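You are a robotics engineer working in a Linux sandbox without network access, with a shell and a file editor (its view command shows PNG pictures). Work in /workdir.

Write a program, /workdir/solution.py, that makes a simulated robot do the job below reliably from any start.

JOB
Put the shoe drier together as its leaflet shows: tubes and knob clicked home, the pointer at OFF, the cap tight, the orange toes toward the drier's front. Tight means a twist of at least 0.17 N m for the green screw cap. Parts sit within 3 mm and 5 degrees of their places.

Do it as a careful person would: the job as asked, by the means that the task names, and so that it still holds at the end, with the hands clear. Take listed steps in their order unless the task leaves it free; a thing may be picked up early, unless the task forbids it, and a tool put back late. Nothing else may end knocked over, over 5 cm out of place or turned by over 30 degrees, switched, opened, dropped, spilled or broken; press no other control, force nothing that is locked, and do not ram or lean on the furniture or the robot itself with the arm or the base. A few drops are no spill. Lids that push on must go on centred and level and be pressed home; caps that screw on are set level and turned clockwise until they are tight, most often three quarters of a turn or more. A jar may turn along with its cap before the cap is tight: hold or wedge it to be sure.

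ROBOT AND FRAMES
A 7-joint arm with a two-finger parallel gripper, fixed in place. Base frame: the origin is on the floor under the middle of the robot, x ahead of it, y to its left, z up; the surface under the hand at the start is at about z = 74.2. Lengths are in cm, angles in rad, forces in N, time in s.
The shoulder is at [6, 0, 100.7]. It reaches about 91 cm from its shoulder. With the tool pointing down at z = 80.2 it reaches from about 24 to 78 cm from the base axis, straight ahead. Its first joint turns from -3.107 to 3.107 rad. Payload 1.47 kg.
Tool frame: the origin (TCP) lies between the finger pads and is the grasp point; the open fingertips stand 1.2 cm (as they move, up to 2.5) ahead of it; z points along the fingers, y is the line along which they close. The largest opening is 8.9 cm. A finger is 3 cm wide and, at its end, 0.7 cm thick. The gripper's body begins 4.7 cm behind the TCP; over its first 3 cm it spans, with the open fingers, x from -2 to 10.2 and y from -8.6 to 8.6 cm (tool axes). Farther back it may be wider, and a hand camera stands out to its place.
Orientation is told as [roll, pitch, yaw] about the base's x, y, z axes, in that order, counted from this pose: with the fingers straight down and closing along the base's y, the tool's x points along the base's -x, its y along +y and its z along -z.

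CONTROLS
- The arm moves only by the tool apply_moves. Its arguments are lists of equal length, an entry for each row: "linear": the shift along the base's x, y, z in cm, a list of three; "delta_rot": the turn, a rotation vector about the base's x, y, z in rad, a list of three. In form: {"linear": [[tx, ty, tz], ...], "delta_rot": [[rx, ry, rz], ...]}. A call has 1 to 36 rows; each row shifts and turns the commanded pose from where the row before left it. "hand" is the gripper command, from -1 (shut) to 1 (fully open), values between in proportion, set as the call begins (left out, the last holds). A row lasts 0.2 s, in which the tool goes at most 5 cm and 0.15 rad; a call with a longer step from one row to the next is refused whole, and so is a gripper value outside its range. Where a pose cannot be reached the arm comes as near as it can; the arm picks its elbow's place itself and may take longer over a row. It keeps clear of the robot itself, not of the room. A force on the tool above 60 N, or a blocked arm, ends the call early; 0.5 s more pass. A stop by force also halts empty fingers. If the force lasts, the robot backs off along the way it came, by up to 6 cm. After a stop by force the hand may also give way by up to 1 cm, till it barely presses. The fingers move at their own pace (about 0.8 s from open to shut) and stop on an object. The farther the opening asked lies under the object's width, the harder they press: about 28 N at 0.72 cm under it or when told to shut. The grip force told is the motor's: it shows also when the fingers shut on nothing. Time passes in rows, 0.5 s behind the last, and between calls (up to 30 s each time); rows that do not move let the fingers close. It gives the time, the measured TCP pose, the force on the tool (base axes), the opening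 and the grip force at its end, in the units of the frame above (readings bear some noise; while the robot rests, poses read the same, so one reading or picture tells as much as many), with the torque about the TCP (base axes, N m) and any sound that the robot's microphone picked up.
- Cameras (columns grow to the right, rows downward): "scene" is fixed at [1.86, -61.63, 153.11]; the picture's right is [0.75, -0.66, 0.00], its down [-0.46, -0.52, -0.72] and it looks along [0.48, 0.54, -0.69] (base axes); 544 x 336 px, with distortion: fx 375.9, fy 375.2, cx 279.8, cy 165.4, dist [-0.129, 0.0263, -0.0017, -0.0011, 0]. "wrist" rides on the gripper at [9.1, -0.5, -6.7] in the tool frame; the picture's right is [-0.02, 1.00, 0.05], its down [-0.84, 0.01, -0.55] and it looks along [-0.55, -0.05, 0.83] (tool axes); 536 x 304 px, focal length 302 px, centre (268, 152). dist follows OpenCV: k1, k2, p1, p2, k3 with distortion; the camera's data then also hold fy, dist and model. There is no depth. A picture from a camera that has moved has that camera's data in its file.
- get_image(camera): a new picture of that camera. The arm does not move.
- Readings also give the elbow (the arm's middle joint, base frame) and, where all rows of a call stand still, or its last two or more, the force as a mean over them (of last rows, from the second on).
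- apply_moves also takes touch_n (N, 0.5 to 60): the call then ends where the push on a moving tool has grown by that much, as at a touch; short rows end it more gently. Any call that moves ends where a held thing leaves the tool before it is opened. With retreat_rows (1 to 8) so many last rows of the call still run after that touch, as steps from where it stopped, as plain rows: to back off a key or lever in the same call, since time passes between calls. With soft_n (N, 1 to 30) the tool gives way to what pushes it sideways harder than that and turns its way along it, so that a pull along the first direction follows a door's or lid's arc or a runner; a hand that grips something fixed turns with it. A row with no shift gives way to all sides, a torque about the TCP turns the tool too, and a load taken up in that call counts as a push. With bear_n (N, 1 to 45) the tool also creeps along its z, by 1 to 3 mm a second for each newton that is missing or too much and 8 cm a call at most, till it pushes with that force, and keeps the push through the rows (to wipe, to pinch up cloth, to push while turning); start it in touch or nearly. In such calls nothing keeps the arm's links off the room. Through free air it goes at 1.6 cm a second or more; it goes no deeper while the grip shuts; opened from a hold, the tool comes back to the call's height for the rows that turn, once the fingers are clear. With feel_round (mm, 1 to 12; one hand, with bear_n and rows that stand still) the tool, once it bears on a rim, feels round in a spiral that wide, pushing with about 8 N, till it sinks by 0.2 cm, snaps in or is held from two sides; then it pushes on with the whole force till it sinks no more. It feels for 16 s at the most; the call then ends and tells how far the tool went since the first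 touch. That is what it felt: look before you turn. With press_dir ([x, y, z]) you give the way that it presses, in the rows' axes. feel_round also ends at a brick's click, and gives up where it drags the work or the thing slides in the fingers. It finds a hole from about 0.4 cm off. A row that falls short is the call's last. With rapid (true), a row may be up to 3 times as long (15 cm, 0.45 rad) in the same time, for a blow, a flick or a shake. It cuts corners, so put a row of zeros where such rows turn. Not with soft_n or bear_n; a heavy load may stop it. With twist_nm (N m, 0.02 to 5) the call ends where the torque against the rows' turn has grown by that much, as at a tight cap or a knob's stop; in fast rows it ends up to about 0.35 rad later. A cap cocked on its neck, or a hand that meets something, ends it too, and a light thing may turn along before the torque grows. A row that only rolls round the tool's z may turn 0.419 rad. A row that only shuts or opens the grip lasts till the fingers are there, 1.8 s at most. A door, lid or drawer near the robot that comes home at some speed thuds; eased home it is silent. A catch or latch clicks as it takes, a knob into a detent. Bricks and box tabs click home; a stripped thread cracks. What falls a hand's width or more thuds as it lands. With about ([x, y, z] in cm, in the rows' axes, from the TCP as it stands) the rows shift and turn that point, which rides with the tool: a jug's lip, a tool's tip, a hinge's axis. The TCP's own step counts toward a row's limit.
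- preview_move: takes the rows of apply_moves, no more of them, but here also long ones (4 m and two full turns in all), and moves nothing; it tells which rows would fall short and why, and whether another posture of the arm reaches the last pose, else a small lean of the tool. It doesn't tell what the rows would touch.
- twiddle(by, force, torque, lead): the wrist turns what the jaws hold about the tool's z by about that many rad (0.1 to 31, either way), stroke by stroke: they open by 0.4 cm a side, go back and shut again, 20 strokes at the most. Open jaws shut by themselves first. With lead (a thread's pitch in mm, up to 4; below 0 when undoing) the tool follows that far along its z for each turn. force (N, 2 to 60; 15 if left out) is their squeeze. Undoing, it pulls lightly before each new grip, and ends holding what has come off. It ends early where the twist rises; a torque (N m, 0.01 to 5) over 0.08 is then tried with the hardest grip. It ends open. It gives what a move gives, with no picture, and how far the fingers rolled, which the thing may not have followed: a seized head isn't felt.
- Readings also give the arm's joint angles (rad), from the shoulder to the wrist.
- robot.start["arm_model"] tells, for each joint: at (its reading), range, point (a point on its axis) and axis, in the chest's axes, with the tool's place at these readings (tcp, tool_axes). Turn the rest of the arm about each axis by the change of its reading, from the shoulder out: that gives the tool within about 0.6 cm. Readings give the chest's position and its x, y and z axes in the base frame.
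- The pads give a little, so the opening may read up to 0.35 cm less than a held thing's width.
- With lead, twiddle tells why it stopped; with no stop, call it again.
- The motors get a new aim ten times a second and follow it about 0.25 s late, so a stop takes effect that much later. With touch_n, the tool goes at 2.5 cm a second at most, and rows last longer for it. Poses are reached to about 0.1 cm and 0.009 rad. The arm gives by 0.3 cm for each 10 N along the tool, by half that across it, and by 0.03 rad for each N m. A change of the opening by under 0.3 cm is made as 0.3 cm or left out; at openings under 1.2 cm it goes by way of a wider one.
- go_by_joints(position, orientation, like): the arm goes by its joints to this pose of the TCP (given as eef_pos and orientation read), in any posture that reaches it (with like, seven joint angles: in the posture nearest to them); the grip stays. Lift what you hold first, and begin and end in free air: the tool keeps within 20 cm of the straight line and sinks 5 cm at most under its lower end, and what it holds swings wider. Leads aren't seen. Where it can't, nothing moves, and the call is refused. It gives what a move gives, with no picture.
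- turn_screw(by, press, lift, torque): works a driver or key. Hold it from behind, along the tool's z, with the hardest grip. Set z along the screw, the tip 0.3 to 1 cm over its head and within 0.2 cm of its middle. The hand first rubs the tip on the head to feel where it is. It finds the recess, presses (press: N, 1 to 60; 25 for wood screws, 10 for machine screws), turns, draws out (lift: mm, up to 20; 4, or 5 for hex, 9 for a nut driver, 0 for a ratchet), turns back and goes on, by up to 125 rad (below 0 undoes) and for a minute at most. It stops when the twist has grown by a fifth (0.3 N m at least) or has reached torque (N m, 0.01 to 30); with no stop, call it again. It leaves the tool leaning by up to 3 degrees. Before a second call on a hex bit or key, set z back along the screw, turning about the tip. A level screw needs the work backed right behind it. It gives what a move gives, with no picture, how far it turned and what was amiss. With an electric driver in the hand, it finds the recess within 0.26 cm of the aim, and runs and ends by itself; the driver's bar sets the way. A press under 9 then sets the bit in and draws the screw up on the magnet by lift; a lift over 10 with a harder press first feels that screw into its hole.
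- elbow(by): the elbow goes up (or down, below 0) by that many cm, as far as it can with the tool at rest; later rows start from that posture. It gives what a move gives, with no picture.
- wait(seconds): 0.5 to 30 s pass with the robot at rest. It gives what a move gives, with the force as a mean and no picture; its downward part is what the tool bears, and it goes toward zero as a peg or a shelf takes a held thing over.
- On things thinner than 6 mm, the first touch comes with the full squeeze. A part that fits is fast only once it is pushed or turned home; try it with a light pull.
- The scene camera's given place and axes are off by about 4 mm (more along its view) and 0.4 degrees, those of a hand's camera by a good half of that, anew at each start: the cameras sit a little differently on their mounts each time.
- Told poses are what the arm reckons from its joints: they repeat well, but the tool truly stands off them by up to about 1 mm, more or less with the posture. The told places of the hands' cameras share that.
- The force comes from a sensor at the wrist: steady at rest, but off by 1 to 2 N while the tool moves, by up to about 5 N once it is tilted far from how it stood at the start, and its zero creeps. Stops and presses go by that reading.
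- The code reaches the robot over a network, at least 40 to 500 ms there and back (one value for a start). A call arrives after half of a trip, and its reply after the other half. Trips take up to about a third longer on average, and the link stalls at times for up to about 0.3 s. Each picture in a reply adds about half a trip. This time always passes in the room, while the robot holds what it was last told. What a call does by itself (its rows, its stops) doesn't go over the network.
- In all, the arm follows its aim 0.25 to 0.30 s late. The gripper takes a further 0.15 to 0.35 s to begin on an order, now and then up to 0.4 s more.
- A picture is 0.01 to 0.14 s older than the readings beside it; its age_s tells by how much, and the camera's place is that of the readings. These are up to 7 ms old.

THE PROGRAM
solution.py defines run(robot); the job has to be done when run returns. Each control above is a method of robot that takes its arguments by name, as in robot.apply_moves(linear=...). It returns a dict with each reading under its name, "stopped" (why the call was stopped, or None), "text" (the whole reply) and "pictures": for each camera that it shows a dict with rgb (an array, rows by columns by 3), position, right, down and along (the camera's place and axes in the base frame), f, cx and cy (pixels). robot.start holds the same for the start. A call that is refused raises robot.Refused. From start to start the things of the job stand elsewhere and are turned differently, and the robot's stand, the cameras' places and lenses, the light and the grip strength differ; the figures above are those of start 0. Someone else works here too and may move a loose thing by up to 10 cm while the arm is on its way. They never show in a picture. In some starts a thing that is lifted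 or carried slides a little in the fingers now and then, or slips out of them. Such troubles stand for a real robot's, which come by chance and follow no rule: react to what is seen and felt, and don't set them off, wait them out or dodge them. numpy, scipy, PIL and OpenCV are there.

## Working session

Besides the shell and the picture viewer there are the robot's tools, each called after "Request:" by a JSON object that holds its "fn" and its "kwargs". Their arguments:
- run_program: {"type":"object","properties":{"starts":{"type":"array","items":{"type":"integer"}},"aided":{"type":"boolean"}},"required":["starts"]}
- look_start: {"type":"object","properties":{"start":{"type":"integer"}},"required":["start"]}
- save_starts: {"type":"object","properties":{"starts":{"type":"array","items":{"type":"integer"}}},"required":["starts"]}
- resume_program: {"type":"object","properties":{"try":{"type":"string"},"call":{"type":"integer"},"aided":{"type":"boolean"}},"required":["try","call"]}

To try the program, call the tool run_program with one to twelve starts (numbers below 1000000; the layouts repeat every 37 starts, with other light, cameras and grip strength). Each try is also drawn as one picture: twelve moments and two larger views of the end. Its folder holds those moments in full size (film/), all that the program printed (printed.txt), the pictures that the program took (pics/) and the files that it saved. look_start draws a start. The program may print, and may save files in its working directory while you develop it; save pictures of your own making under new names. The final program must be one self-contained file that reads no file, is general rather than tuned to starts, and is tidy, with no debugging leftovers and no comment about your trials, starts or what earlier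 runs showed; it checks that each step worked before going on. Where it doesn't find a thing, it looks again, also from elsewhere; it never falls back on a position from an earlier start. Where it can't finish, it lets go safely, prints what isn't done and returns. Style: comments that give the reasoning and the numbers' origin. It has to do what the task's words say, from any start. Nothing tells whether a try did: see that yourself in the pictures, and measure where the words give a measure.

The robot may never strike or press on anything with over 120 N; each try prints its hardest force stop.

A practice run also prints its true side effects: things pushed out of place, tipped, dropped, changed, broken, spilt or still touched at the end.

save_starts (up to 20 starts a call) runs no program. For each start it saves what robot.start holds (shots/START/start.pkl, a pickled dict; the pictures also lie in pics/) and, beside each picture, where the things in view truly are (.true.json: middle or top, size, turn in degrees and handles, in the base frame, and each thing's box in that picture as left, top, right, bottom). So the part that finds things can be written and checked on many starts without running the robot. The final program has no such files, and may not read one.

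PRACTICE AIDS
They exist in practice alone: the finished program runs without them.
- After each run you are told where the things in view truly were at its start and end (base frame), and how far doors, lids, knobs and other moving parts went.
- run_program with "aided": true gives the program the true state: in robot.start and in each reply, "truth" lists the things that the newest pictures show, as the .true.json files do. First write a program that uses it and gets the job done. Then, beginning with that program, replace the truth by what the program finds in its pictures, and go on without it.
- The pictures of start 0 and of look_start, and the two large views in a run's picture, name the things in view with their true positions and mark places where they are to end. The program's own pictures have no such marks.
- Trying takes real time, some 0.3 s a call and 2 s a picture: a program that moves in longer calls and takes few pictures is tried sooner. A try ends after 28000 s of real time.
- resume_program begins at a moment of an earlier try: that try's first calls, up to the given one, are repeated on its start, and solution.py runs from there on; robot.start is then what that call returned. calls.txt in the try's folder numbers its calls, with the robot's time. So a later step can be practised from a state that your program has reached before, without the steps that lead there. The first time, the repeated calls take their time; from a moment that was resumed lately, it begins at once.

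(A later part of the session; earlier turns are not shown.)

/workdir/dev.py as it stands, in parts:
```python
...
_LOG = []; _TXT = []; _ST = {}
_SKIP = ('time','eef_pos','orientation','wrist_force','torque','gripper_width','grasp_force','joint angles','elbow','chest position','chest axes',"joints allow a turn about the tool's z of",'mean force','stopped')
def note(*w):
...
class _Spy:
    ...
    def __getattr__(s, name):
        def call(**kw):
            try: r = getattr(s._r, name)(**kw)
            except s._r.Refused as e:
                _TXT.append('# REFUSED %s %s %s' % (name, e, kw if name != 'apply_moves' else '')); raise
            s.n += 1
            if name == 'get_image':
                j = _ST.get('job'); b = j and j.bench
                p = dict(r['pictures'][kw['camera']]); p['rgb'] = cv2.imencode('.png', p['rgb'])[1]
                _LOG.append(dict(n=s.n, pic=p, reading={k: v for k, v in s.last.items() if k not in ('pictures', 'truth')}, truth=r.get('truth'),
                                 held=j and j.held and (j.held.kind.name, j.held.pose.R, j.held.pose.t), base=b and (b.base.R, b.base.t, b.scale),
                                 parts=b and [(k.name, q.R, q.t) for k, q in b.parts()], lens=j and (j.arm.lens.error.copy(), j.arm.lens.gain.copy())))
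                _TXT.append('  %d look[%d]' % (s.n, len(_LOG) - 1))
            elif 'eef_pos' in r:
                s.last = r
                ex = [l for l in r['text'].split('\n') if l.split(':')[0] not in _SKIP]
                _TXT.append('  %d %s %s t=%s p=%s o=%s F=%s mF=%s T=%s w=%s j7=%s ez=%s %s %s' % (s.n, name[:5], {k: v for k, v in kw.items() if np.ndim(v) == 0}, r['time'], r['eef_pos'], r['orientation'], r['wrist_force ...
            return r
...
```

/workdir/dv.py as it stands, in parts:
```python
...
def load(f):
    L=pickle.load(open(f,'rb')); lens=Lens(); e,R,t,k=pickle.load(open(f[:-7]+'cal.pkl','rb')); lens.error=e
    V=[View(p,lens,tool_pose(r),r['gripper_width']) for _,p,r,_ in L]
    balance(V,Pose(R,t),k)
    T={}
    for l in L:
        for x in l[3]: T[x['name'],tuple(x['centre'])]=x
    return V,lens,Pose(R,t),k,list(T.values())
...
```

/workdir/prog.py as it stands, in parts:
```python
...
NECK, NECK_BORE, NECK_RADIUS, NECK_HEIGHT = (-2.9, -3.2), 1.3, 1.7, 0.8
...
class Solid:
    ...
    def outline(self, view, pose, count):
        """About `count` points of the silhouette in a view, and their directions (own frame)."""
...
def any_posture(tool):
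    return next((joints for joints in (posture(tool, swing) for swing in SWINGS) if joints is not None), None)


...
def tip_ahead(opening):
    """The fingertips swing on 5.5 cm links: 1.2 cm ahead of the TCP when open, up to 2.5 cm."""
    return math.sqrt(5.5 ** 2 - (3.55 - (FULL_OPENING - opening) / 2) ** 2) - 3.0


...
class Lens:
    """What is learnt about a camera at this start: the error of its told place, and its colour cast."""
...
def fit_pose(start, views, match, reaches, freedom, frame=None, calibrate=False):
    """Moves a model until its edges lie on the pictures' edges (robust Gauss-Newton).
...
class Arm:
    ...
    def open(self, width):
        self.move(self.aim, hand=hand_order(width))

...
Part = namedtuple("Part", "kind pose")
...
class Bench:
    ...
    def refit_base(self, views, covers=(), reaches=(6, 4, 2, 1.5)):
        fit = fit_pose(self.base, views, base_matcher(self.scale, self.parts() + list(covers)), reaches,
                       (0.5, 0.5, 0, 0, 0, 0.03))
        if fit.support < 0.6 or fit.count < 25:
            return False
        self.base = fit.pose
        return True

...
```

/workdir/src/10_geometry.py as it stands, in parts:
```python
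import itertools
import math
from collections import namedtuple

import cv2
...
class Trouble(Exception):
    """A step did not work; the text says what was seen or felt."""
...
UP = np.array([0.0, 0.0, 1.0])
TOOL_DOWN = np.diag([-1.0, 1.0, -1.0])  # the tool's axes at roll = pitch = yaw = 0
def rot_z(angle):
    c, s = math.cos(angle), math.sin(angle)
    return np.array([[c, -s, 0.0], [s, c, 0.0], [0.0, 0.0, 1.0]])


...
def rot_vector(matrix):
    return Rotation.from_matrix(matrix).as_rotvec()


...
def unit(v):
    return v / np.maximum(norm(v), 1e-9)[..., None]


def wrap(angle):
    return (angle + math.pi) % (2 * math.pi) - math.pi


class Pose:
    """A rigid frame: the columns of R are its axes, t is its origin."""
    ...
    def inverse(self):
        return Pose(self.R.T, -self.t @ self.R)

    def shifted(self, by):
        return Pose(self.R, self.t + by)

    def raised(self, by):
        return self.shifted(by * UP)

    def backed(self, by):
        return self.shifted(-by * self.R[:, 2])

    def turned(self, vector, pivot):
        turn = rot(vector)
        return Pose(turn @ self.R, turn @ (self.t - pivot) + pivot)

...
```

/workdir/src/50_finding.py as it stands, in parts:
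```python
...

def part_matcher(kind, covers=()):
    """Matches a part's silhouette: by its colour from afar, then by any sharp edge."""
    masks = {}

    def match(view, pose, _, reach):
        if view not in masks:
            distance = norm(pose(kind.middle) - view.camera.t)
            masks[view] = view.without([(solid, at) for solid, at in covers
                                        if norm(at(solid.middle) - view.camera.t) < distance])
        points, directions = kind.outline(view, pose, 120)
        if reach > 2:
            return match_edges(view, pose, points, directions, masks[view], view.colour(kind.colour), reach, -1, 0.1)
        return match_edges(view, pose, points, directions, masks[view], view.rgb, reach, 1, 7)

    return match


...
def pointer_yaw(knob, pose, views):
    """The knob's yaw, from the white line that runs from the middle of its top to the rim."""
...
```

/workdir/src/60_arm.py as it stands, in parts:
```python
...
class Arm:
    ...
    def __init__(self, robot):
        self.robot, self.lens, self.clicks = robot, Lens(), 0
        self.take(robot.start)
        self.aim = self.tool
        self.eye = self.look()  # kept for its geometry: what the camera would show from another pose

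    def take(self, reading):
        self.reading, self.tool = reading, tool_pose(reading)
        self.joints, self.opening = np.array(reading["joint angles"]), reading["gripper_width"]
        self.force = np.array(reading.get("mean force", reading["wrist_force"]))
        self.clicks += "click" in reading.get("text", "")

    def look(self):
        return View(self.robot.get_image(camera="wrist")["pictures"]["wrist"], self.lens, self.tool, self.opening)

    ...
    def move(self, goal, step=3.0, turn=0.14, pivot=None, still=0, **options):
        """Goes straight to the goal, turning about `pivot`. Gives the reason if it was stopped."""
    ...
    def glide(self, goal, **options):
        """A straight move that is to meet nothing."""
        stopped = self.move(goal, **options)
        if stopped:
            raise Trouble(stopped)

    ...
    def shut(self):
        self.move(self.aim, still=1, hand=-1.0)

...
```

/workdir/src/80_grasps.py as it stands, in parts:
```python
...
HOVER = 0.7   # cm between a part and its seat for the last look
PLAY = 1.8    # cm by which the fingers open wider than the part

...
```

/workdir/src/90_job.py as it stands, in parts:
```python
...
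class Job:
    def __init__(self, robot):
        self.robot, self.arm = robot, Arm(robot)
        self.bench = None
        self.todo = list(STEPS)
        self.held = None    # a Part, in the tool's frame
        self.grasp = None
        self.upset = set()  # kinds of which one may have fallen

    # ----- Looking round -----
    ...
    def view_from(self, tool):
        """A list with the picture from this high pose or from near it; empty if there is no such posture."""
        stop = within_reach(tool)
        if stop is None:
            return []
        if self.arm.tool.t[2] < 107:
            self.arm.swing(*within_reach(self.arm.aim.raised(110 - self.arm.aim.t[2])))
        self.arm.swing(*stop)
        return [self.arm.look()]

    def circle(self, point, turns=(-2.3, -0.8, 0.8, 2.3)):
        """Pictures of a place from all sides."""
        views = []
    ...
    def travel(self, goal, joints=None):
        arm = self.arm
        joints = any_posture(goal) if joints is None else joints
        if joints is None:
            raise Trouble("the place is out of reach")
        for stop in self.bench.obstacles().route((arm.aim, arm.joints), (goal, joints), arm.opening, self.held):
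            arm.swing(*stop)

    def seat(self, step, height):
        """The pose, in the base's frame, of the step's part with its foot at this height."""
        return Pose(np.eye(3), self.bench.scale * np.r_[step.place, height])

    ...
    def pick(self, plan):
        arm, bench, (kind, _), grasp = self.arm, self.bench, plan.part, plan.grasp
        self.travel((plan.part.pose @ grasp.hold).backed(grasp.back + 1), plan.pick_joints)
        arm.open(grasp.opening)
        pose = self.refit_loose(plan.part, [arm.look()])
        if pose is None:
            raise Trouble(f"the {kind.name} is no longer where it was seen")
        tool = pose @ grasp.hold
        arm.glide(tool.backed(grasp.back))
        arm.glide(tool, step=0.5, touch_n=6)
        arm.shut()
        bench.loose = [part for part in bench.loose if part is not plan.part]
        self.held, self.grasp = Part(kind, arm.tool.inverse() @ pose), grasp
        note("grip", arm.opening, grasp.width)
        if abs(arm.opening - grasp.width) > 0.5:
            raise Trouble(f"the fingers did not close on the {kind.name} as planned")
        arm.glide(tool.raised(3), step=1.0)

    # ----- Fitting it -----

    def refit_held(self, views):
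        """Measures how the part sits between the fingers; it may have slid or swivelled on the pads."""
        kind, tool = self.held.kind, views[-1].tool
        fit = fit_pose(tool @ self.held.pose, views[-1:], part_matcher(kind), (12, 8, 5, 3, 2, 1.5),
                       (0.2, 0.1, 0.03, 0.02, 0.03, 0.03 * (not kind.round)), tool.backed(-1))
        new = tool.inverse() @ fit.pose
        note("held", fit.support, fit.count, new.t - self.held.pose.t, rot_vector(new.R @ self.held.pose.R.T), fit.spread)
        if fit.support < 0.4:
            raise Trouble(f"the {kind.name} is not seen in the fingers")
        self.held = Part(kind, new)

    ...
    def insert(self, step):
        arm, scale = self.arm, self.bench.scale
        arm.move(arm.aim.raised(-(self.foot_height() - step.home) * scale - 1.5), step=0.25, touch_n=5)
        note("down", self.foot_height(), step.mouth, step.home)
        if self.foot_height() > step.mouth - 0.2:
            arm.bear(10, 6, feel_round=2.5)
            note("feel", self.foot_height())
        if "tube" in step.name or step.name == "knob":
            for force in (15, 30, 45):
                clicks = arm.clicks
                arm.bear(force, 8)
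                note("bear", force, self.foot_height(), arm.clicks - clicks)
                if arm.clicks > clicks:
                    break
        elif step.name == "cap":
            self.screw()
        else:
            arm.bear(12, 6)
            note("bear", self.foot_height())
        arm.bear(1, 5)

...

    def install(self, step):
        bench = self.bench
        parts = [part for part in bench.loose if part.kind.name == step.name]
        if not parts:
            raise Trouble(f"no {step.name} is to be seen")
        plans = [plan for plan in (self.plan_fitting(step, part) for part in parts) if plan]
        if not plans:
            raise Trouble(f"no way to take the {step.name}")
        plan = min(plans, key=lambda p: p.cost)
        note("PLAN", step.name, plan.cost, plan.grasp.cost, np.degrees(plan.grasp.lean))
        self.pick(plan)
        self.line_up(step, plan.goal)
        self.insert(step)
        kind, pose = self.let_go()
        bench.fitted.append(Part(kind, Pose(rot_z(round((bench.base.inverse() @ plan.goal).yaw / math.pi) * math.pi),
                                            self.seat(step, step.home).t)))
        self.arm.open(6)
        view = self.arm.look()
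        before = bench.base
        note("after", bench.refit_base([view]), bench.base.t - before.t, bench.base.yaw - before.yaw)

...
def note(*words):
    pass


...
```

View /workdir/v/a.png

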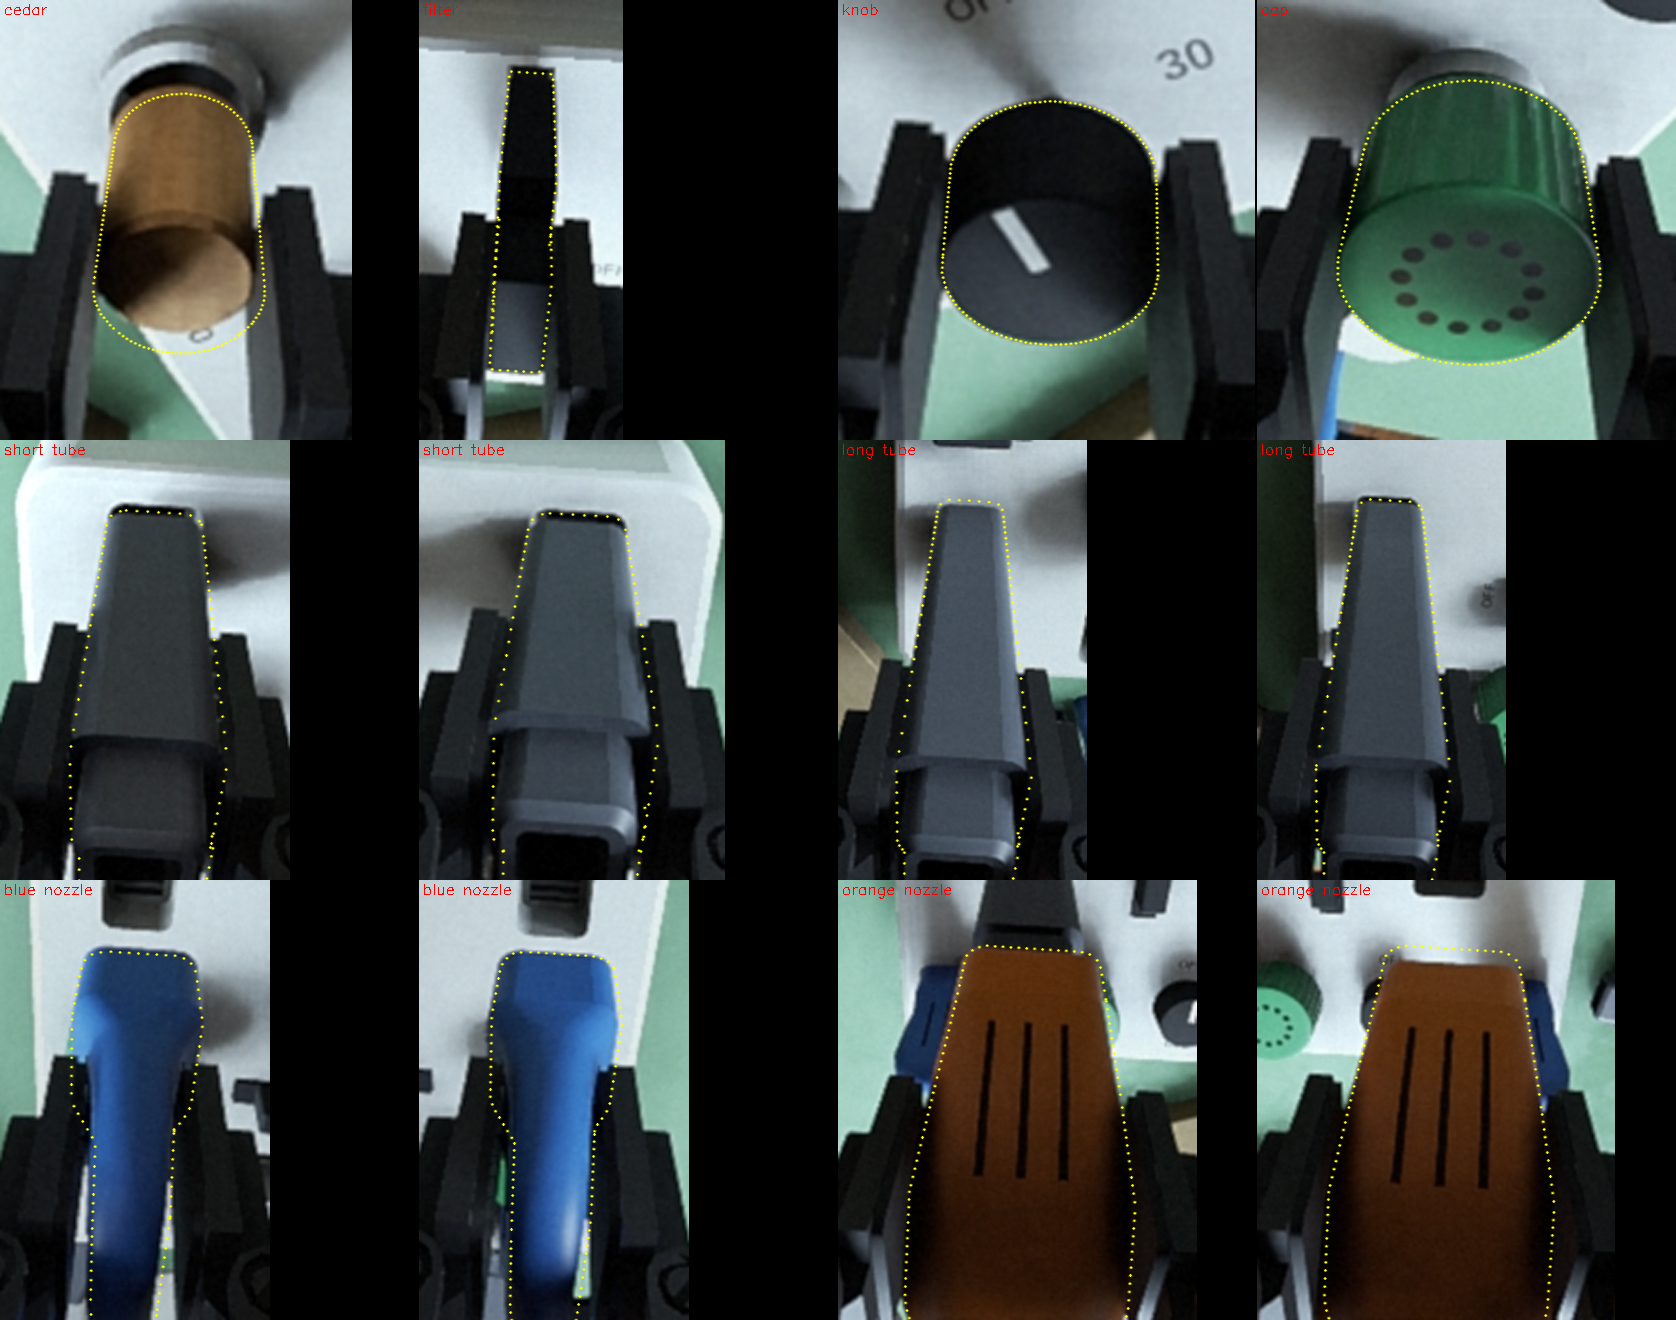

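```bash
cd /workdir && grep -h "heard" runs/*/trace.txt runs/*/printed.txt | cut -c1-60,150-400 | head -20; for s in 2 21; do echo == $s; awk '/PLAN short tube/{f=1} /PLAN blue/{f=0} f' runs/008_start$s/trace.txt | grep -E "PLAN|down|feel|bear|touch_n': 5" | sed -E 's/ o=\[[^]]*\]//; s/ j7=.* ez=[0-9.]*//; s/\[.stops so.*//' | cut -c1-200; done
```

```text
  117 apply {'bear_n': 30} t=167.2 p=[41.14, 37.89, 83.58] o.11] w=3.15 j7=-2.913 ez=126.71  ['heard: snap']
  118 apply {'bear_n': 45} t=169.9 p=[41.28, 38.03, 83.41] o] w=3.12 j7=-2.899 ez=126.6 stopped in row 8: the force on the tool passed its limit at 60 N (the readings are from after the stop); the c ['heard: pop', 'stops so far: 1, the hardest at 60 N', 'stopped in row 8: the force on the tool passed its limit
  120 apply {'hand': -0.09662921348314601} t=173.3 p=[41.25,, 0.01, 0.0] w=4.05 j7=-2.896 ez=126.6  ['heard: snap', 'stops so far: 1, the hardest at 60 N']
  274 apply {'bear_n': 30} t=473.0 p=[46.74, 43.34, 90.62] o, 0.09] w=2.68 j7=1.251 ez=124.29  ['heard: snap', 'stops so far: 1, the hardest at 60 N']
  113 apply {'bear_n': 30} t=186.8 p=[56.16, -0.83, 81.68] o3.12 j7=-0.866 ez=126.9 stopped in row 5: the force on the tool passed its limit at 60 N (the readings are from after the stop); the c ['heard: snap', 'stops so far: 1, the hardest at 60 N', 'stopped in row 5: the force on the tool passed its limit at
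  238 apply {'bear_n': 45} t=436.4 p=[49.88, 7.71, 86.18] o=37] w=2.65 j7=0.37 ez=129.49  ['heard: snap', 'stops so far: 2, the hardest at 60 N']
  271 apply {} t=506.3 p=[59.73, 4.77, 93.66] o=[0.002, -0.0'heard: thud', 'stops so far: 2, the hardest at 60 N']
  251 apply {'bear_n': 30} t=472.2 p=[46.67, 44.56, 90.43] o04] w=2.72 j7=1.471 ez=124.4  ['heard: snap']
== 2
# PLAN short tube 0.142 0.000 0.000
  182 apply {'touch_n': 5} t=321.4 p=[39.55, 47.25, 87.42] F=[0.2, 0.1, 0.8] mF=None T=[-0.03, 0.04, 0.0] w=2.48 stopped in row 6: the force on the tool changed by as much as was asked; the commanded 
# down -0.011 0 -2.400
  183 apply {'bear_n': 10, 'feel_round': 2.5} t=338.7 p=[39.62, 47.29, 87.24] F=[-0.5, 1.6, 6.1] mF=[-0.75, -0.7, 8.09] T=[0.05, 0.15, -0.03] w=2.48  ['the tool went since the first touch: [0.05, 0.03
# feel -0.194
  184 apply {'bear_n': 15} t=341.1 p=[39.65, 47.33, 87.23] F=[-2.8, -0.5, 15.0] mF=[-2.6, -0.14, 13.74] T=[-0.2, 0.37, -0.04] w=2.48  
# bear 15 -0.207 0
  185 apply {'bear_n': 30} t=343.4 p=[39.56, 47.42, 87.11] F=[-7.4, -5.0, 27.3] mF=[-8.01, -6.41, 27.82] T=[-0.45, 0.61, 0.18] w=2.48  
# bear 30 -0.332 0
  186 apply {'bear_n': 45} t=345.7 p=[39.44, 48.24, 83.25] F=[-5.1, 9.3, 22.5] mF=[-5.91, 7.06, 25.88] T=[-0.04, 0.4, -0.21] w=2.48  
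# bear 45 -4.395 0
  187 apply {'bear_n': 1} t=347.4 p=[39.5, 47.58, 83.4] F=[-0.7, 7.7, 3.1] mF=[-1.72, 9.04, 7.36] T=[0.1, 0.15, 0.0] w=2.48  
# PLAN short tube 1.228 0.000 0.000
  211 apply {'touch_n': 5} t=381.8 p=[41.84, 30.54, 87.39] F=[0.8, 0.2, 0.5] mF=None T=[-0.05, 0.03, 0.01] w=2.48 stopped in row 6: the force on the tool changed by as much as was asked; the commanded
# down -0.092 0 -2.400
  212 apply {'bear_n': 10, 'feel_round': 2.5} t=399.1 p=[41.84, 30.84, 87.36] F=[-3.4, 2.0, 6.8] mF=[-0.07, -1.42, 8.14] T=[0.11, 0.22, 0.05] w=2.48  ['the tool went since the first touch: [0.02, 0.29
# feel -0.131
  213 apply {'bear_n': 15} t=401.4 p=[41.89, 30.84, 87.36] F=[-7.2, -0.8, 14.8] mF=[-6.86, -0.51, 14.27] T=[0.05, 0.41, 0.06] w=2.48  
# bear 15 -0.131 0
  214 apply {'bear_n': 30} t=403.8 p=[41.96, 30.83, 87.33] F=[-11.1, -4.5, 28.5] mF=[-11.2, -4.64, 28.21] T=[-0.04, 0.56, 0.08] w=2.48  
# bear 30 -0.163 0
  215 apply {'bear_n': 45} t=406.2 p=[42.18, 31.07, 84.57] F=[-8.0, -1.3, 31.8] mF=[-9.8, -1.97, 30.55] T=[-0.16, 0.33, 0.02] w=2.48  
# bear 45 -3.078 0
  216 apply {'bear_n': 1} t=407.9 p=[42.0, 30.52, 84.59] F=[0.3, 0.5, 1.0] mF=[-0.25, 1.48, 6.77] T=[0.0, 0.06, 0.02] w=2.48  
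# PLAN long tube 0.068 0.000 0.000
  239 apply {'touch_n': 5} t=435.4 p=[46.55, 44.79, 92.11] F=[0.2, 0.4, 0.8] mF=None T=[-0.04, 0.03, 0.0] w=2.48 stopped in row 6: the force on the tool changed by as much as was asked; the commanded 
# down 0.057 0 -2.400
  240 apply {'bear_n': 10, 'feel_round': 2.5} t=452.8 p=[46.45, 45.02, 92.03] F=[2.5, -3.0, 9.4] mF=[0.96, -0.75, 7.74] T=[-0.49, -0.13, 0.06] w=2.48  ['the tool went since the first touch: [-0.13, 0.
# feel -0.028
  241 apply {'bear_n': 15} t=455.1 p=[46.44, 45.12, 91.96] F=[1.6, -2.6, 13.8] mF=[1.57, -2.72, 13.46] T=[-0.4, 0.0, 0.03] w=2.48  
# bear 15 -0.101 0
  242 apply {'bear_n': 30} t=457.4 p=[46.48, 45.25, 91.9] F=[-3.2, -6.2, 29.6] mF=[-2.68, -6.14, 27.16] T=[-0.25, 0.28, 0.04] w=2.48  
# bear 30 -0.163 0
  243 apply {'bear_n': 45} t=459.7 p=[46.39, 45.49, 89.33] F=[-6.1, -6.7, 36.9] mF=[-4.2, -5.41, 32.08] T=[-0.2, 0.28, 0.03] w=2.48  
# bear 45 -2.876 0
  244 apply {'bear_n': 1} t=461.4 p=[46.16, 45.23, 89.34] F=[1.1, 1.0, 3.0] mF=[0.37, 0.23, 11.07] T=[0.07, -0.02, 0.0] w=2.48  
# PLAN long tube 0.235 0.000 0.000
  267 apply {'touch_n': 5} t=490.4 p=[48.18, 34.35, 92.02] F=[0.7, 0.4, 1.0] mF=None T=[-0.04, -0.03, 0.01] w=2.48 stopped in row 6: the force on the tool changed by as much as was asked; the commande
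# down -0.068 0 -2.400
  268 apply {'bear_n': 10, 'feel_round': 2.5} t=507.7 p=[48.34, 34.14, 91.96] F=[-1.6, 0.0, 7.6] mF=[-0.15, -0.66, 7.77] T=[0.01, 0.15, 0.03] w=2.48  ['the tool went since the first touch: [0.16, -0.2
# feel -0.131
  269 apply {'bear_n': 15} t=510.0 p=[48.41, 34.12, 91.95] F=[-3.5, -2.5, 15.3] mF=[-3.34, -2.08, 13.86] T=[-0.08, 0.35, -0.04] w=2.48  
# bear 15 -0.141 0
  270 apply {'bear_n': 30} t=512.3 p=[48.59, 34.12, 91.93] F=[-6.3, -5.7, 29.5] mF=[-5.98, -5.34, 27.42] T=[-0.19, 0.66, -0.04] w=2.48  
# bear 30 -0.162 0
  271 apply {'bear_n': 45} t=514.7 p=[48.56, 34.11, 89.12] F=[-11.1, -9.3, 36.1] mF=[-8.9, -7.18, 31.72] T=[-0.21, 0.86, 0.0] w=2.48  
# bear 45 -3.130 0
  272 apply {'bear_n': 1} t=516.4 p=[48.39, 33.96, 89.11] F=[1.9, 1.2, -0.3] mF=[-0.83, -0.76, 8.15] T=[0.03, -0.09, -0.01] w=2.48  
== 21
# PLAN short tube 0.482 0.000 0.000
  178 apply {'touch_n': 5} t=303.8 p=[44.63, 1.7, 86.05] F=[-0.3, 0.4, 0.9] mF=None T=[0.0, 0.0, -0.01] w=2.65 stopped in row 6: the force on the tool changed by as much as was asked; the commanded po
# down -0.099 0 -2.400
  179 apply {'bear_n': 10, 'feel_round': 2.5} t=321.3 p=[44.88, 2.0, 86.05] F=[-3.7, 0.5, 6.9] mF=[-1.45, 1.13, 7.75] T=[-0.04, 0.2, 0.0] w=2.61  ['the tool went since the first touch: [0.21, 0.31, -0
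# feel -0.096
  180 apply {'bear_n': 15} t=323.8 p=[45.0, 1.98, 86.03] F=[-5.6, -1.3, 14.4] mF=[-5.9, -0.98, 13.96] T=[-0.01, 0.33, 0.03] w=2.61  
# bear 15 -0.116 0
  181 apply {'bear_n': 30} t=326.3 p=[45.28, 1.88, 85.24] F=[-7.6, -2.2, 25.3] mF=[-8.22, -2.2, 24.45] T=[-0.05, 0.07, 0.0] w=2.61  
# bear 30 -0.912 0
  182 apply {'bear_n': 45} t=328.8 p=[45.45, 1.8, 83.64] F=[-8.7, -7.2, 41.5] mF=[-10.49, -5.38, 36.0] T=[0.2, 0.85, 0.19] w=2.61  
# bear 45 -2.509 0
  183 apply {'bear_n': 1} t=330.6 p=[45.0, 1.96, 83.63] F=[1.5, 0.4, 2.5] mF=[0.18, -1.11, 10.02] T=[-0.03, -0.09, -0.04] w=2.61  
# PLAN short tube 1.506 0.524 7.500
  206 apply {'touch_n': 5} t=364.7 p=[61.92, -2.0, 85.98] F=[0.4, 0.5, 0.9] mF=None T=[-0.04, 0.01, -0.02] w=2.61 stopped in row 6: the force on the tool changed by as much as was asked; the commanded
# down -0.078 0 -2.400
  207 apply {'bear_n': 10, 'feel_round': 2.5} t=382.1 p=[62.03, -2.12, 85.83] F=[1.8, 4.7, 6.4] mF=[0.35, 1.46, 7.73] T=[0.18, -0.04, 0.0] w=2.61  ['the tool went since the first touch: [0.1, -0.08, -
# feel -0.223
  208 apply {'bear_n': 15} t=384.6 p=[62.19, -2.13, 85.71] F=[0.2, 5.2, 14.1] mF=[-0.15, 4.99, 13.06] T=[0.09, 0.19, -0.11] w=2.61  
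# bear 15 -0.344 0
  209 apply {'bear_n': 30} t=387.1 p=[63.21, -2.33, 84.32] F=[14.0, 2.8, 20.1] mF=[7.48, 3.31, 20.27] T=[-0.08, -0.17, -0.02] w=2.65  
# bear 30 -1.711 0
  210 apply {'bear_n': 45} t=389.6 p=[62.82, -2.3, 81.82] F=[-5.9, 6.7, 43.8] mF=[2.73, 3.06, 31.55] T=[-0.38, 0.81, -0.11] w=2.61  
# bear 45 -4.218 0
  211 apply {'bear_n': 1} t=391.5 p=[62.55, -2.29, 81.98] F=[10.8, 2.9, 3.9] mF=[9.17, 2.65, 12.71] T=[-0.06, -0.23, -0.01] w=2.61  
# PLAN long tube 0.172 0.000 0.000
  235 apply {'touch_n': 5} t=428.9 p=[49.36, 7.65, 89.15] F=[1.6, 0.4, -3.9] mF=None T=[-0.14, -0.14, 0.14] w=2.65 stopped in row 13: the force on the tool changed by as much as was asked; the command
# down -1.957 0 -2.400
  236 apply {'bear_n': 15} t=431.4 p=[49.44, 7.68, 88.76] F=[-5.6, -1.2, 14.5] mF=[-4.66, -0.93, 12.12] T=[-0.19, 0.27, 0.2] w=2.65  
# bear 15 -2.346 0
  237 apply {'bear_n': 30} t=433.9 p=[49.72, 7.65, 88.01] F=[-7.4, -2.3, 25.5] mF=[-8.16, -2.0, 24.45] T=[-0.27, 0.22, 0.34] w=2.65  
# bear 30 -3.095 0
  238 apply {'bear_n': 45} t=436.4 p=[49.88, 7.71, 86.18] F=[-13.5, -3.0, 45.7] mF=[-9.77, -1.97, 35.13] T=[-0.52, 0.58, 0.37] w=2.65  ['heard: snap', 'stops so far: 2, the hardest at 60 N']
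# bear 45 -4.920 0
  239 apply {'bear_n': 1} t=438.3 p=[49.85, 7.7, 86.19] F=[9.7, 0.9, -1.6] mF=[4.53, -0.22, 8.66] T=[-0.56, -0.32, 0.39] w=2.65  
# PLAN long tube 0.139 0.000 0.000
  264 apply {'touch_n': 5} t=475.5 p=[60.04, 5.46, 91.05] F=[0.3, 0.3, 0.2] mF=None T=[-0.06, 0.02, -0.02] w=2.61 stopped in row 6: the force on the tool changed by as much as was asked; the commanded
# down -0.073 0 -2.400
  265 apply {'bear_n': 10, 'feel_round': 2.5} t=493.0 p=[59.96, 5.23, 91.02] F=[2.6, 4.1, 5.9] mF=[-0.05, 1.14, 7.64] T=[0.31, -0.34, 0.05] w=2.61  ['the tool went since the first touch: [-0.12, -0.21
# feel -0.095
  266 apply {'bear_n': 15} t=495.5 p=[60.02, 5.23, 91.02] F=[1.0, 3.9, 14.0] mF=[0.11, 4.13, 13.74] T=[0.23, 0.11, 0.04] w=2.61  
# bear 15 -0.096 0
  267 apply {'bear_n': 30} t=497.9 p=[60.65, 5.15, 90.44] F=[6.4, 3.1, 25.7] mF=[4.16, 3.42, 23.94] T=[0.19, -0.12, 0.0] w=2.61  
# bear 30 -0.659 0
  268 apply {'bear_n': 45} t=500.4 p=[61.04, 5.15, 88.22] F=[4.6, 2.7, 43.8] mF=[6.48, 2.83, 32.61] T=[0.04, 0.78, -0.05] w=2.61  
# bear 45 -2.883 0
  269 apply {'bear_n': 1} t=502.3 p=[60.14, 5.3, 88.46] F=[5.0, 4.0, 6.3] mF=[7.7, 3.72, 15.45] T=[0.33, -0.29, 0.07] w=2.65  
```

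```bash
cd /workdir && python - <<'E'
import pickle
L=pickle.load(open('runs/008_start21/log.pkl','rb'))
import json
for t in L[-1]['truth']: print(json.dumps(t)[:420])
print(L[-1]['reading'].keys()); print(L[-1]['reading']['text'])
E
ls runs/008_start21; cat runs/008_start21/printed.txt | head -30
```

```text
{"name": "shoe drier base", "centre": [53.8, 2.8, 76.7], "size": [23.8, 13.7, 7.2], "yaw": -12.0, "tilt": 0, "foot_top_z": [73.1, 80.3]}
{"name": "orange shoe nozzle", "centre": [58.8, 4.1, 81.4], "size": [4.6, 5.4, 8.6], "yaw": 84.0, "tilt": 86, "foot_top_z": [78.7, 84.0]}
{"name": "blue glove nozzle", "centre": [62.5, -2.2, 83.2], "size": [4.2, 2.9, 8.1], "yaw": -14.0, "tilt": 0, "foot_top_z": [79.2, 87.3]}
{"name": "orange shoe nozzle", "centre": [48.9, 6.7, 93.6], "size": [4.6, 5.4, 8.6], "yaw": -12.0, "tilt": 0, "foot_top_z": [89.3, 97.9]}
{"name": "blue glove nozzle", "centre": [44.4, 1.7, 83.2], "size": [4.2, 2.9, 8.1], "yaw": -12.0, "tilt": 0, "foot_top_z": [79.2, 87.3]}
{"name": "air filter", "centre": [54.7, 6.7, 78.2], "size": [1.2, 4.6, 6.2], "yaw": -12.0, "tilt": 1, "foot_top_z": [75.2, 81.3]}
{"name": "cedar scent block", "centre": [50.3, 0.2, 79.6], "size": [2.6, 2.6, 3.6], "yaw": 59.0, "tilt": 0, "foot_top_z": [77.8, 81.4]}
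{"name": "long air tube", "centre": [63.9, 12.1, 74.9], "size": [3.4, 2.6, 14.1], "yaw": 20.0, "tilt": 90, "foot_top_z": [73.1, 76.6]}
{"name": "short air tube", "centre": [31.0, 6.4, 74.5], "size": [3.4, 2.6, 9.1], "yaw": -111.0, "tilt": 90, "foot_top_z": [73.1, 75.8]}
{"name": "long air tube", "centre": [49.2, 7.9, 83.8], "size": [3.4, 2.6, 14.1], "yaw": 168.0, "tilt": 0, "foot_top_z": [76.8, 90.9]}
{"name": "short air tube", "centre": [71.8, -7.1, 74.5], "size": [3.4, 2.6, 9.1], "yaw": -113.0, "tilt": 90, "foot_top_z": [73.1, 75.8]}
{"name": "green screw cap", "centre": [50.3, 0.2, 80.6], "size": [4.3, 4.3, 2.8], "yaw": -135.0, "tilt": 0, "foot_top_z": [79.2, 82.0]}
{"name": "black timer knob", "centre": [56.0, -1.0, 80.1], "size": [3.1, 3.1, 1.8], "yaw": -14.0, "tilt": 0, "foot_top_z": [79.2, 81.0]}
{"name": "shoe drier leaflet", "centre": [86.1, 3.0, 86.4], "size": [42.0, 19.3, 26.5], "yaw": -88.0, "tilt": 0, "foot_top_z": [73.1, 99.7]}
{"name": "packing insert", "centre": [47.1, 28.8, 74.1], "size": [21.2, 28.2, 2.0], "yaw": -66.0, "tilt": 0, "foot_top_z": [73.1, 75.2]}
{"name": "packing insert", "centre": [51.0, -25.0, 74.1], "size": [21.2, 28.2, 2.0], "yaw": -79.0, "tilt": 0, "foot_top_z": [73.1, 75.2]}
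dict_keys(['stopped', 'text', 'time', 'eef_pos', 'orientation', 'wrist_force', 'mean force', 'torque', 'gripper_width', 'grasp_force', 'joint angles', 'elbow', "joints allow a turn about the tool's z of", 'chest position', 'chest axes', 'stops so far'])
time: 676.3
eef_pos: [60.04, 4.16, 95.74]
orientation: [-0.019, 0.08, -1.803]
wrist_force: [0.1, 0.1, 0.0]
mean force: [0.14, 0.23, 0.08]
torque: [-0.02, 0.02, -0.02]
gripper_width: 5.97
grasp_force: 0.0
joint angles: [0.051, 0.244, -0.007, 1.765, 0.094, 1.131, -1.335]
elbow: [18.2, 0.58, 127.9]
joints allow a turn about the tool's z of: [4.538, -1.745]
chest position: [-0.01, -0.03, 100.7]
chest axes: [[1.0, 0.0, 0.0], [0.0, 1.0, 0.0], [0.0, 0.0, 1.0]]
stops so far: 2, the hardest at 60 N
calls.txt
film
film.png
log.pkl
pics
printed.txt
solution.py
trace.txt
```

```bash
cd /workdir
python - <<'E'
import re
s=open('src/50_finding.py').read()
s=s.replace('def part_matcher(kind, covers=()):','def part_matcher(kind, covers=(), count=120):').replace('kind.outline(view, pose, 120)','kind.outline(view, pose, count)')
open('src/50_finding.py','w').write(s)
s=open('src/60_arm.py').read()
s=s.replace('''self.clicks += "click" in reading.get("text", "")''','''self.sounds += [word for line in reading.get("text", "").splitlines() if line.startswith("heard")
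                        for word in re.findall(r"\\w+", line)[1:]]''').replace("self.robot, self.lens, self.clicks = robot, Lens(), 0","self.robot, self.lens, self.sounds = robot, Lens(), []")
open('src/60_arm.py','w').write(s)
s=open('src/10_geometry.py').read()
s=s.replace("import math\n","import math\nimport re\n")
open('src/10_geometry.py','w').write(s)
s=open('src/90_job.py').read()
a=s.index("    def refit_held"); b=s.index("    def install")
new='''    def refit_held(self, view, slide):
        """Measures how the part sits between the fingers; it may have slid or swivelled on the pads."""
        kind, tool = self.held.kind, view.tool
        fit = fit_pose(tool @ self.held.pose, [view], part_matcher(kind, count=400), (12, 8, 5, 3, 2, 1.5),
                       (0.1, 0.1, slide, 0.004, 0.03, 0.004), tool.backed(-1))
        new = tool.inverse() @ fit.pose
        note("held", fit.support, fit.count, new.t - self.held.pose.t, rot_vector(new.R @ self.held.pose.R.T), fit.spread)
        if fit.support < 0.4:
            raise Trouble(f"the {kind.name} is not seen in the fingers")
        self.held = Part(kind, new)

    def in_hand(self):
        return Part(self.held.kind, self.arm.tool @ self.held.pose)

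    def over(self, step, height, aside=(0, 0)):
        goal = (self.bench.base @ self.seat(step, step.mouth) @ self.turn).raised(height) @ self.held.pose.inverse()
        x = unit(goal.R[:, 0] * [1, 1, 0])
        return goal.shifted(aside[0] * x + aside[1] * np.cross(x, UP))

    def nudge(self, goal, **options):
        arm = self.arm
        return arm.move(goal @ arm.tool.inverse() @ arm.aim, **options)

    def check_base(self):
        view, before = self.arm.look(), self.bench.base
        ok = self.bench.refit_base([view], [self.in_hand()] if self.held else [])
        note("base", ok, self.bench.base.t - before.t, self.bench.base.yaw - before.yaw)
        return view

    def miss(self, step):
        goal = self.over(step, 0)
        x = unit(goal.R[:, 0] * [1, 1, 0])
        d = self.in_hand().pose.t - goal(self.held.pose.t)
        return np.array([d @ x, d @ np.cross(x, UP), d[2]])

    def peck(self, step, aside):
        arm = self.arm
        arm.move(arm.aim.raised(0.6 - self.miss(step)[2]), step=0.5)
        self.nudge(self.over(step, 0.4, aside), step=0.5)
        self.check_base()
        self.nudge(self.over(step, 0.2, aside), step=0.5)
        before = self.miss(step)
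        arm.move(arm.aim.raised(-0.8), step=0.1, touch_n=3)
        after = self.miss(step)
        note("PECK", step.name, np.array(aside), before, after)
        return after[2] < (-0.2 if step.name == "cap" else -0.4)

    def line_up(self, step, goal):
        arm, bench = self.arm, self.bench
        self.turn = Pose(bench.base.R.T @ goal.R, np.zeros(3))
        high = self.over(step, 3.0, (0.6, 0))
        self.travel(high if any_posture(high) is not None else self.over(step, 1.2, (0.6, 0)))
        view = self.check_base()
        if step.name == "knob":
            kind, pose = self.in_hand()
            yaw = pointer_yaw(kind, pose, [view])
            note("pointer", np.degrees(wrap(yaw - pose.yaw)))
            self.held = Part(kind, arm.tool.inverse() @ pose.turned(wrap(yaw - pose.yaw) * UP, pose.t))
        if not self.nudge(self.over(step, 0.4, (0.6, 0)), step=0.3, touch_n=3):
            self.check_base()
            arm.move(arm.aim.raised(-0.9), step=0.08, touch_n=2)
        height = self.miss(step)[2]
        note("touch", height)
        self.held = Part(self.held.kind, arm.tool.inverse() @ self.in_hand().pose.raised(-height))
        self.refit_held(self.check_base(), 0.01)

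    def insert(self, step):
        arm, scale = self.arm, self.bench.scale
        spiral = sorted(itertools.product(np.arange(-3, 4) * 0.08, np.arange(-2, 3) * 0.08), key=lambda p: math.hypot(p[0], 1.5 * p[1]))
        hit = next((p for p in spiral if self.peck(step, p)), None)
        if hit is None:
            raise Trouble("no way in")
        if step.name not in self.scanned:
            self.scanned.add(step.name)
            for direction in ((1, 0), (-1, 0), (0, 1), (0, -1)):
                for d in (0.06, 0.12, 0.18, 0.24):
                    if not self.peck(step, hit + d * np.array(direction)):
                        break
            next(p for p in spiral if self.peck(step, np.add(hit, p)))
        arm.move(arm.aim.raised((step.home - step.mouth) * scale - 0.5), step=0.2, touch_n=6)
        note("down", self.miss(step), (step.home - step.mouth) * scale)
        if step.name == "cap":
            self.screw()

    def lean_on(self, force, zero):
        arm = self.arm
        felt = arm.force - zero
        arm.move(arm.aim.shifted(np.r_[0.012 * felt[:2], np.clip(0.03 * (felt[2] - force), -0.25, 0.25)]), still=2)

    def screw(self):
        arm, bench = self.arm, self.bench
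        width = arm.opening
        zero = np.zeros(3)
        for stroke in range(8):
            axis = bench.base(bench.scale * np.r_[NECK, 0])
            room = min(3.1, 1.7 - arm.joints[6])
            if room > 0.3:
                for _ in range(3):
                    self.lean_on(12, zero)
                stopped = arm.move(arm.aim.turned(-room * UP, axis).raised(-0.048 * room), pivot=axis, turn=0.1, twist_nm=0.12)
                note("stroke", stopped)
                if stopped:
                    for _ in range(3):
                        self.lean_on(15, zero)
                    for _ in range(25):
                        arm.move(arm.aim.turned(-0.03 * UP, axis), pivot=axis, still=2)
                        if arm.reading["torque"][2] > 0.33:
                            break
                    break
            arm.open(width + 0.9)
            arm.move(Pose(arm.aim.R, np.r_[axis[:2], bench.base.t[2] + 0.3 + self.grasp.hold.t[2]]).turned(min(3.1, arm.joints[6] + 1.5) * UP, axis), turn=0.14)
            self.check_base()
            arm.shut()

    def let_go(self):
        arm = self.arm
        part = self.in_hand()
        arm.open(arm.opening + 0.9)
        self.held = None
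        arm.glide(arm.aim.backed(self.grasp.back), step=1.0)
        return part

    def press(self, step, kind):
        arm, bench = self.arm, self.bench
        top = (bench.base @ self.seat(step, step.home)).t + kind.height * UP
        axes = rot_z(math.atan2(-arm.aim.R[0, 1], arm.aim.R[1, 1])) @ TOOL_DOWN
        goal = Pose(axes, top + (tip_ahead(0) + 0.9) * UP)
        arm.glide(arm.aim.raised(max(0.5, goal.t[2] - arm.aim.t[2])))
        arm.glide(goal)
        arm.shut()
        zero = arm.force
        arm.move(arm.aim.raised(-1.5), step=0.15, touch_n=3)
        note("top", arm.tool.t[2] - tip_ahead(0) - top[2])
        heard = len(arm.sounds)
        for _ in range(12):
            self.lean_on(50, zero)
            note("press", arm.force - zero, arm.tool.t[2] - tip_ahead(0) - top[2], arm.sounds[heard:])
            if "snap" in arm.sounds[heard:] or arm.force[2] > 47:
                break
        arm.glide(goal, step=0.5)

'''
s=s[:a]+new+s[b:]
s=s.replace("        self.grasp = None\n","        self.grasp = None\n        self.scanned = set()\n")
s=s.replace('''        self.arm.open(6)
        view = self.arm.look()
''','''        if "tube" in step.name or step.name == "knob":
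            self.check_base()
            self.press(step, kind)
        self.arm.open(6)
        view = self.arm.look()
''')
s=s.replace("if abs(arm.opening - grasp.width) > 0.5:","if not -0.5 < arm.opening - grasp.width < 0.9:")
s=s.replace('''        arm.glide(tool.raised(3), step=1.0)
''','''        arm.look()
        arm.glide(tool.raised(3), step=1.0)
        arm.look()
''')
open('src/90_job.py','w').write(s)
s=open('src/80_grasps.py').read()
s=s.replace("PLAY = 1.8 ","PLAY = 2.2 ")
open('src/80_grasps.py','w').write(s)
s=open('dev.py').read()
s=s.replace("'mean force','stopped')","'mean force','stopped','stops so far')").replace("if l.split(':')[0] not in _SKIP]","if l.split(':')[0] not in _SKIP and not l.startswith('stopped')]")
open('dev.py','w').write(s)
E
./build.sh dev; awk '/PLAN blue/{f=1} /PLAN orange/{f=0} f' runs/008_start24/trace.txt | cut -c1-220 | head -30
```

```text
# PLAN blue nozzle 0.310 0.000 0.000
  258 go_by {} t=483.3 p=[45.47, 44.77, 98.31] o=[0.002, 0.242, 2.71] F=[0.3, 0.1, 0.8] mF=None T=[0.01, 0.05, 0.01] w=6.05 j7=1.45 ez=125.9  
  259 go_by {} t=487.4 p=[17.52, 58.01, 98.4] o=[0.0, 0.003, -0.441] F=[0.3, -0.1, 0.8] mF=None T=[0.02, 0.03, 0.0] w=6.05 j7=-1.312 ez=125.53  
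  260 go_by {} t=488.6 p=[17.55, 57.99, 87.96] o=[-0.002, 0.003, -0.443] F=[0.2, -0.1, 0.3] mF=None T=[0.02, 0.02, 0.01] w=6.05 j7=-1.335 ez=124.09  
  261 apply {'hand': -0.24728500865042302} t=490.1 p=[17.53, 58.06, 88.04] o=[0.0, 0.003, -0.443] F=[0.4, 0.2, 0.6] mF=[0.41, 0.13, 0.6] T=[-0.02, 0.04, 0.01] w=3.36 j7=-1.335 ez=124.09  
  262 look[64]
# refit blue nozzle 0.814 [ 0.057  0.05  -0.   ]
  263 apply {} t=491.4 p=[17.65, 58.06, 86.99] o=[-0.004, -0.002, -0.426] F=[0.2, 0.0, 0.5] mF=None T=[0.02, 0.02, 0.01] w=3.33 j7=-1.349 ez=123.79  
  264 apply {'touch_n': 6} t=494.5 p=[17.62, 58.08, 82.48] o=[-0.005, -0.004, -0.426] F=[0.0, -0.1, 1.4] mF=None T=[0.02, 0.03, 0.01] w=3.36 j7=-1.344 ez=122.59 stopped in row 12: the force on the tool changed by as much
# TROUBLE stopped in row 12: the force on the tool changed by as much as was asked; the commanded pose now lies on the row's line, as far along as the tool got
# PLAN blue nozzle 0.249 0.000 0.000
  265 go_by {} t=496.1 p=[17.51, 57.98, 88.0] o=[0.003, 0.0, -0.443] F=[0.6, -0.1, 0.7] mF=None T=[0.03, 0.08, 0.01] w=3.33 j7=-1.321 ez=124.21  
  266 apply {'hand': -0.24728500865042302} t=497.0 p=[17.55, 57.99, 87.99] o=[0.003, -0.002, -0.443] F=[0.4, 0.0, 0.4] mF=[0.36, 0.08, 0.46] T=[0.02, 0.05, 0.01] w=3.33 j7=-1.321 ez=124.21  
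  267 look[65]
# refit blue nozzle 0.888 [-0.097  0.143  0.   ]
  268 apply {} t=498.2 p=[17.45, 58.11, 86.95] o=[0.003, -0.002, -0.422] F=[0.1, -0.1, 0.3] mF=None T=[0.02, 0.0, 0.01] w=3.33 j7=-1.337 ez=123.9  
  269 apply {'touch_n': 6} t=501.4 p=[17.43, 58.22, 82.5] o=[0.003, -0.002, -0.422] F=[-0.2, 0.3, 1.5] mF=None T=[-0.01, 0.05, 0.0] w=3.36 j7=-1.347 ez=122.62 stopped in row 12: the force on the tool changed by as much a
# TROUBLE stopped in row 12: the force on the tool changed by as much as was asked; the commanded pose now lies on the row's line, as far along as the tool got
```

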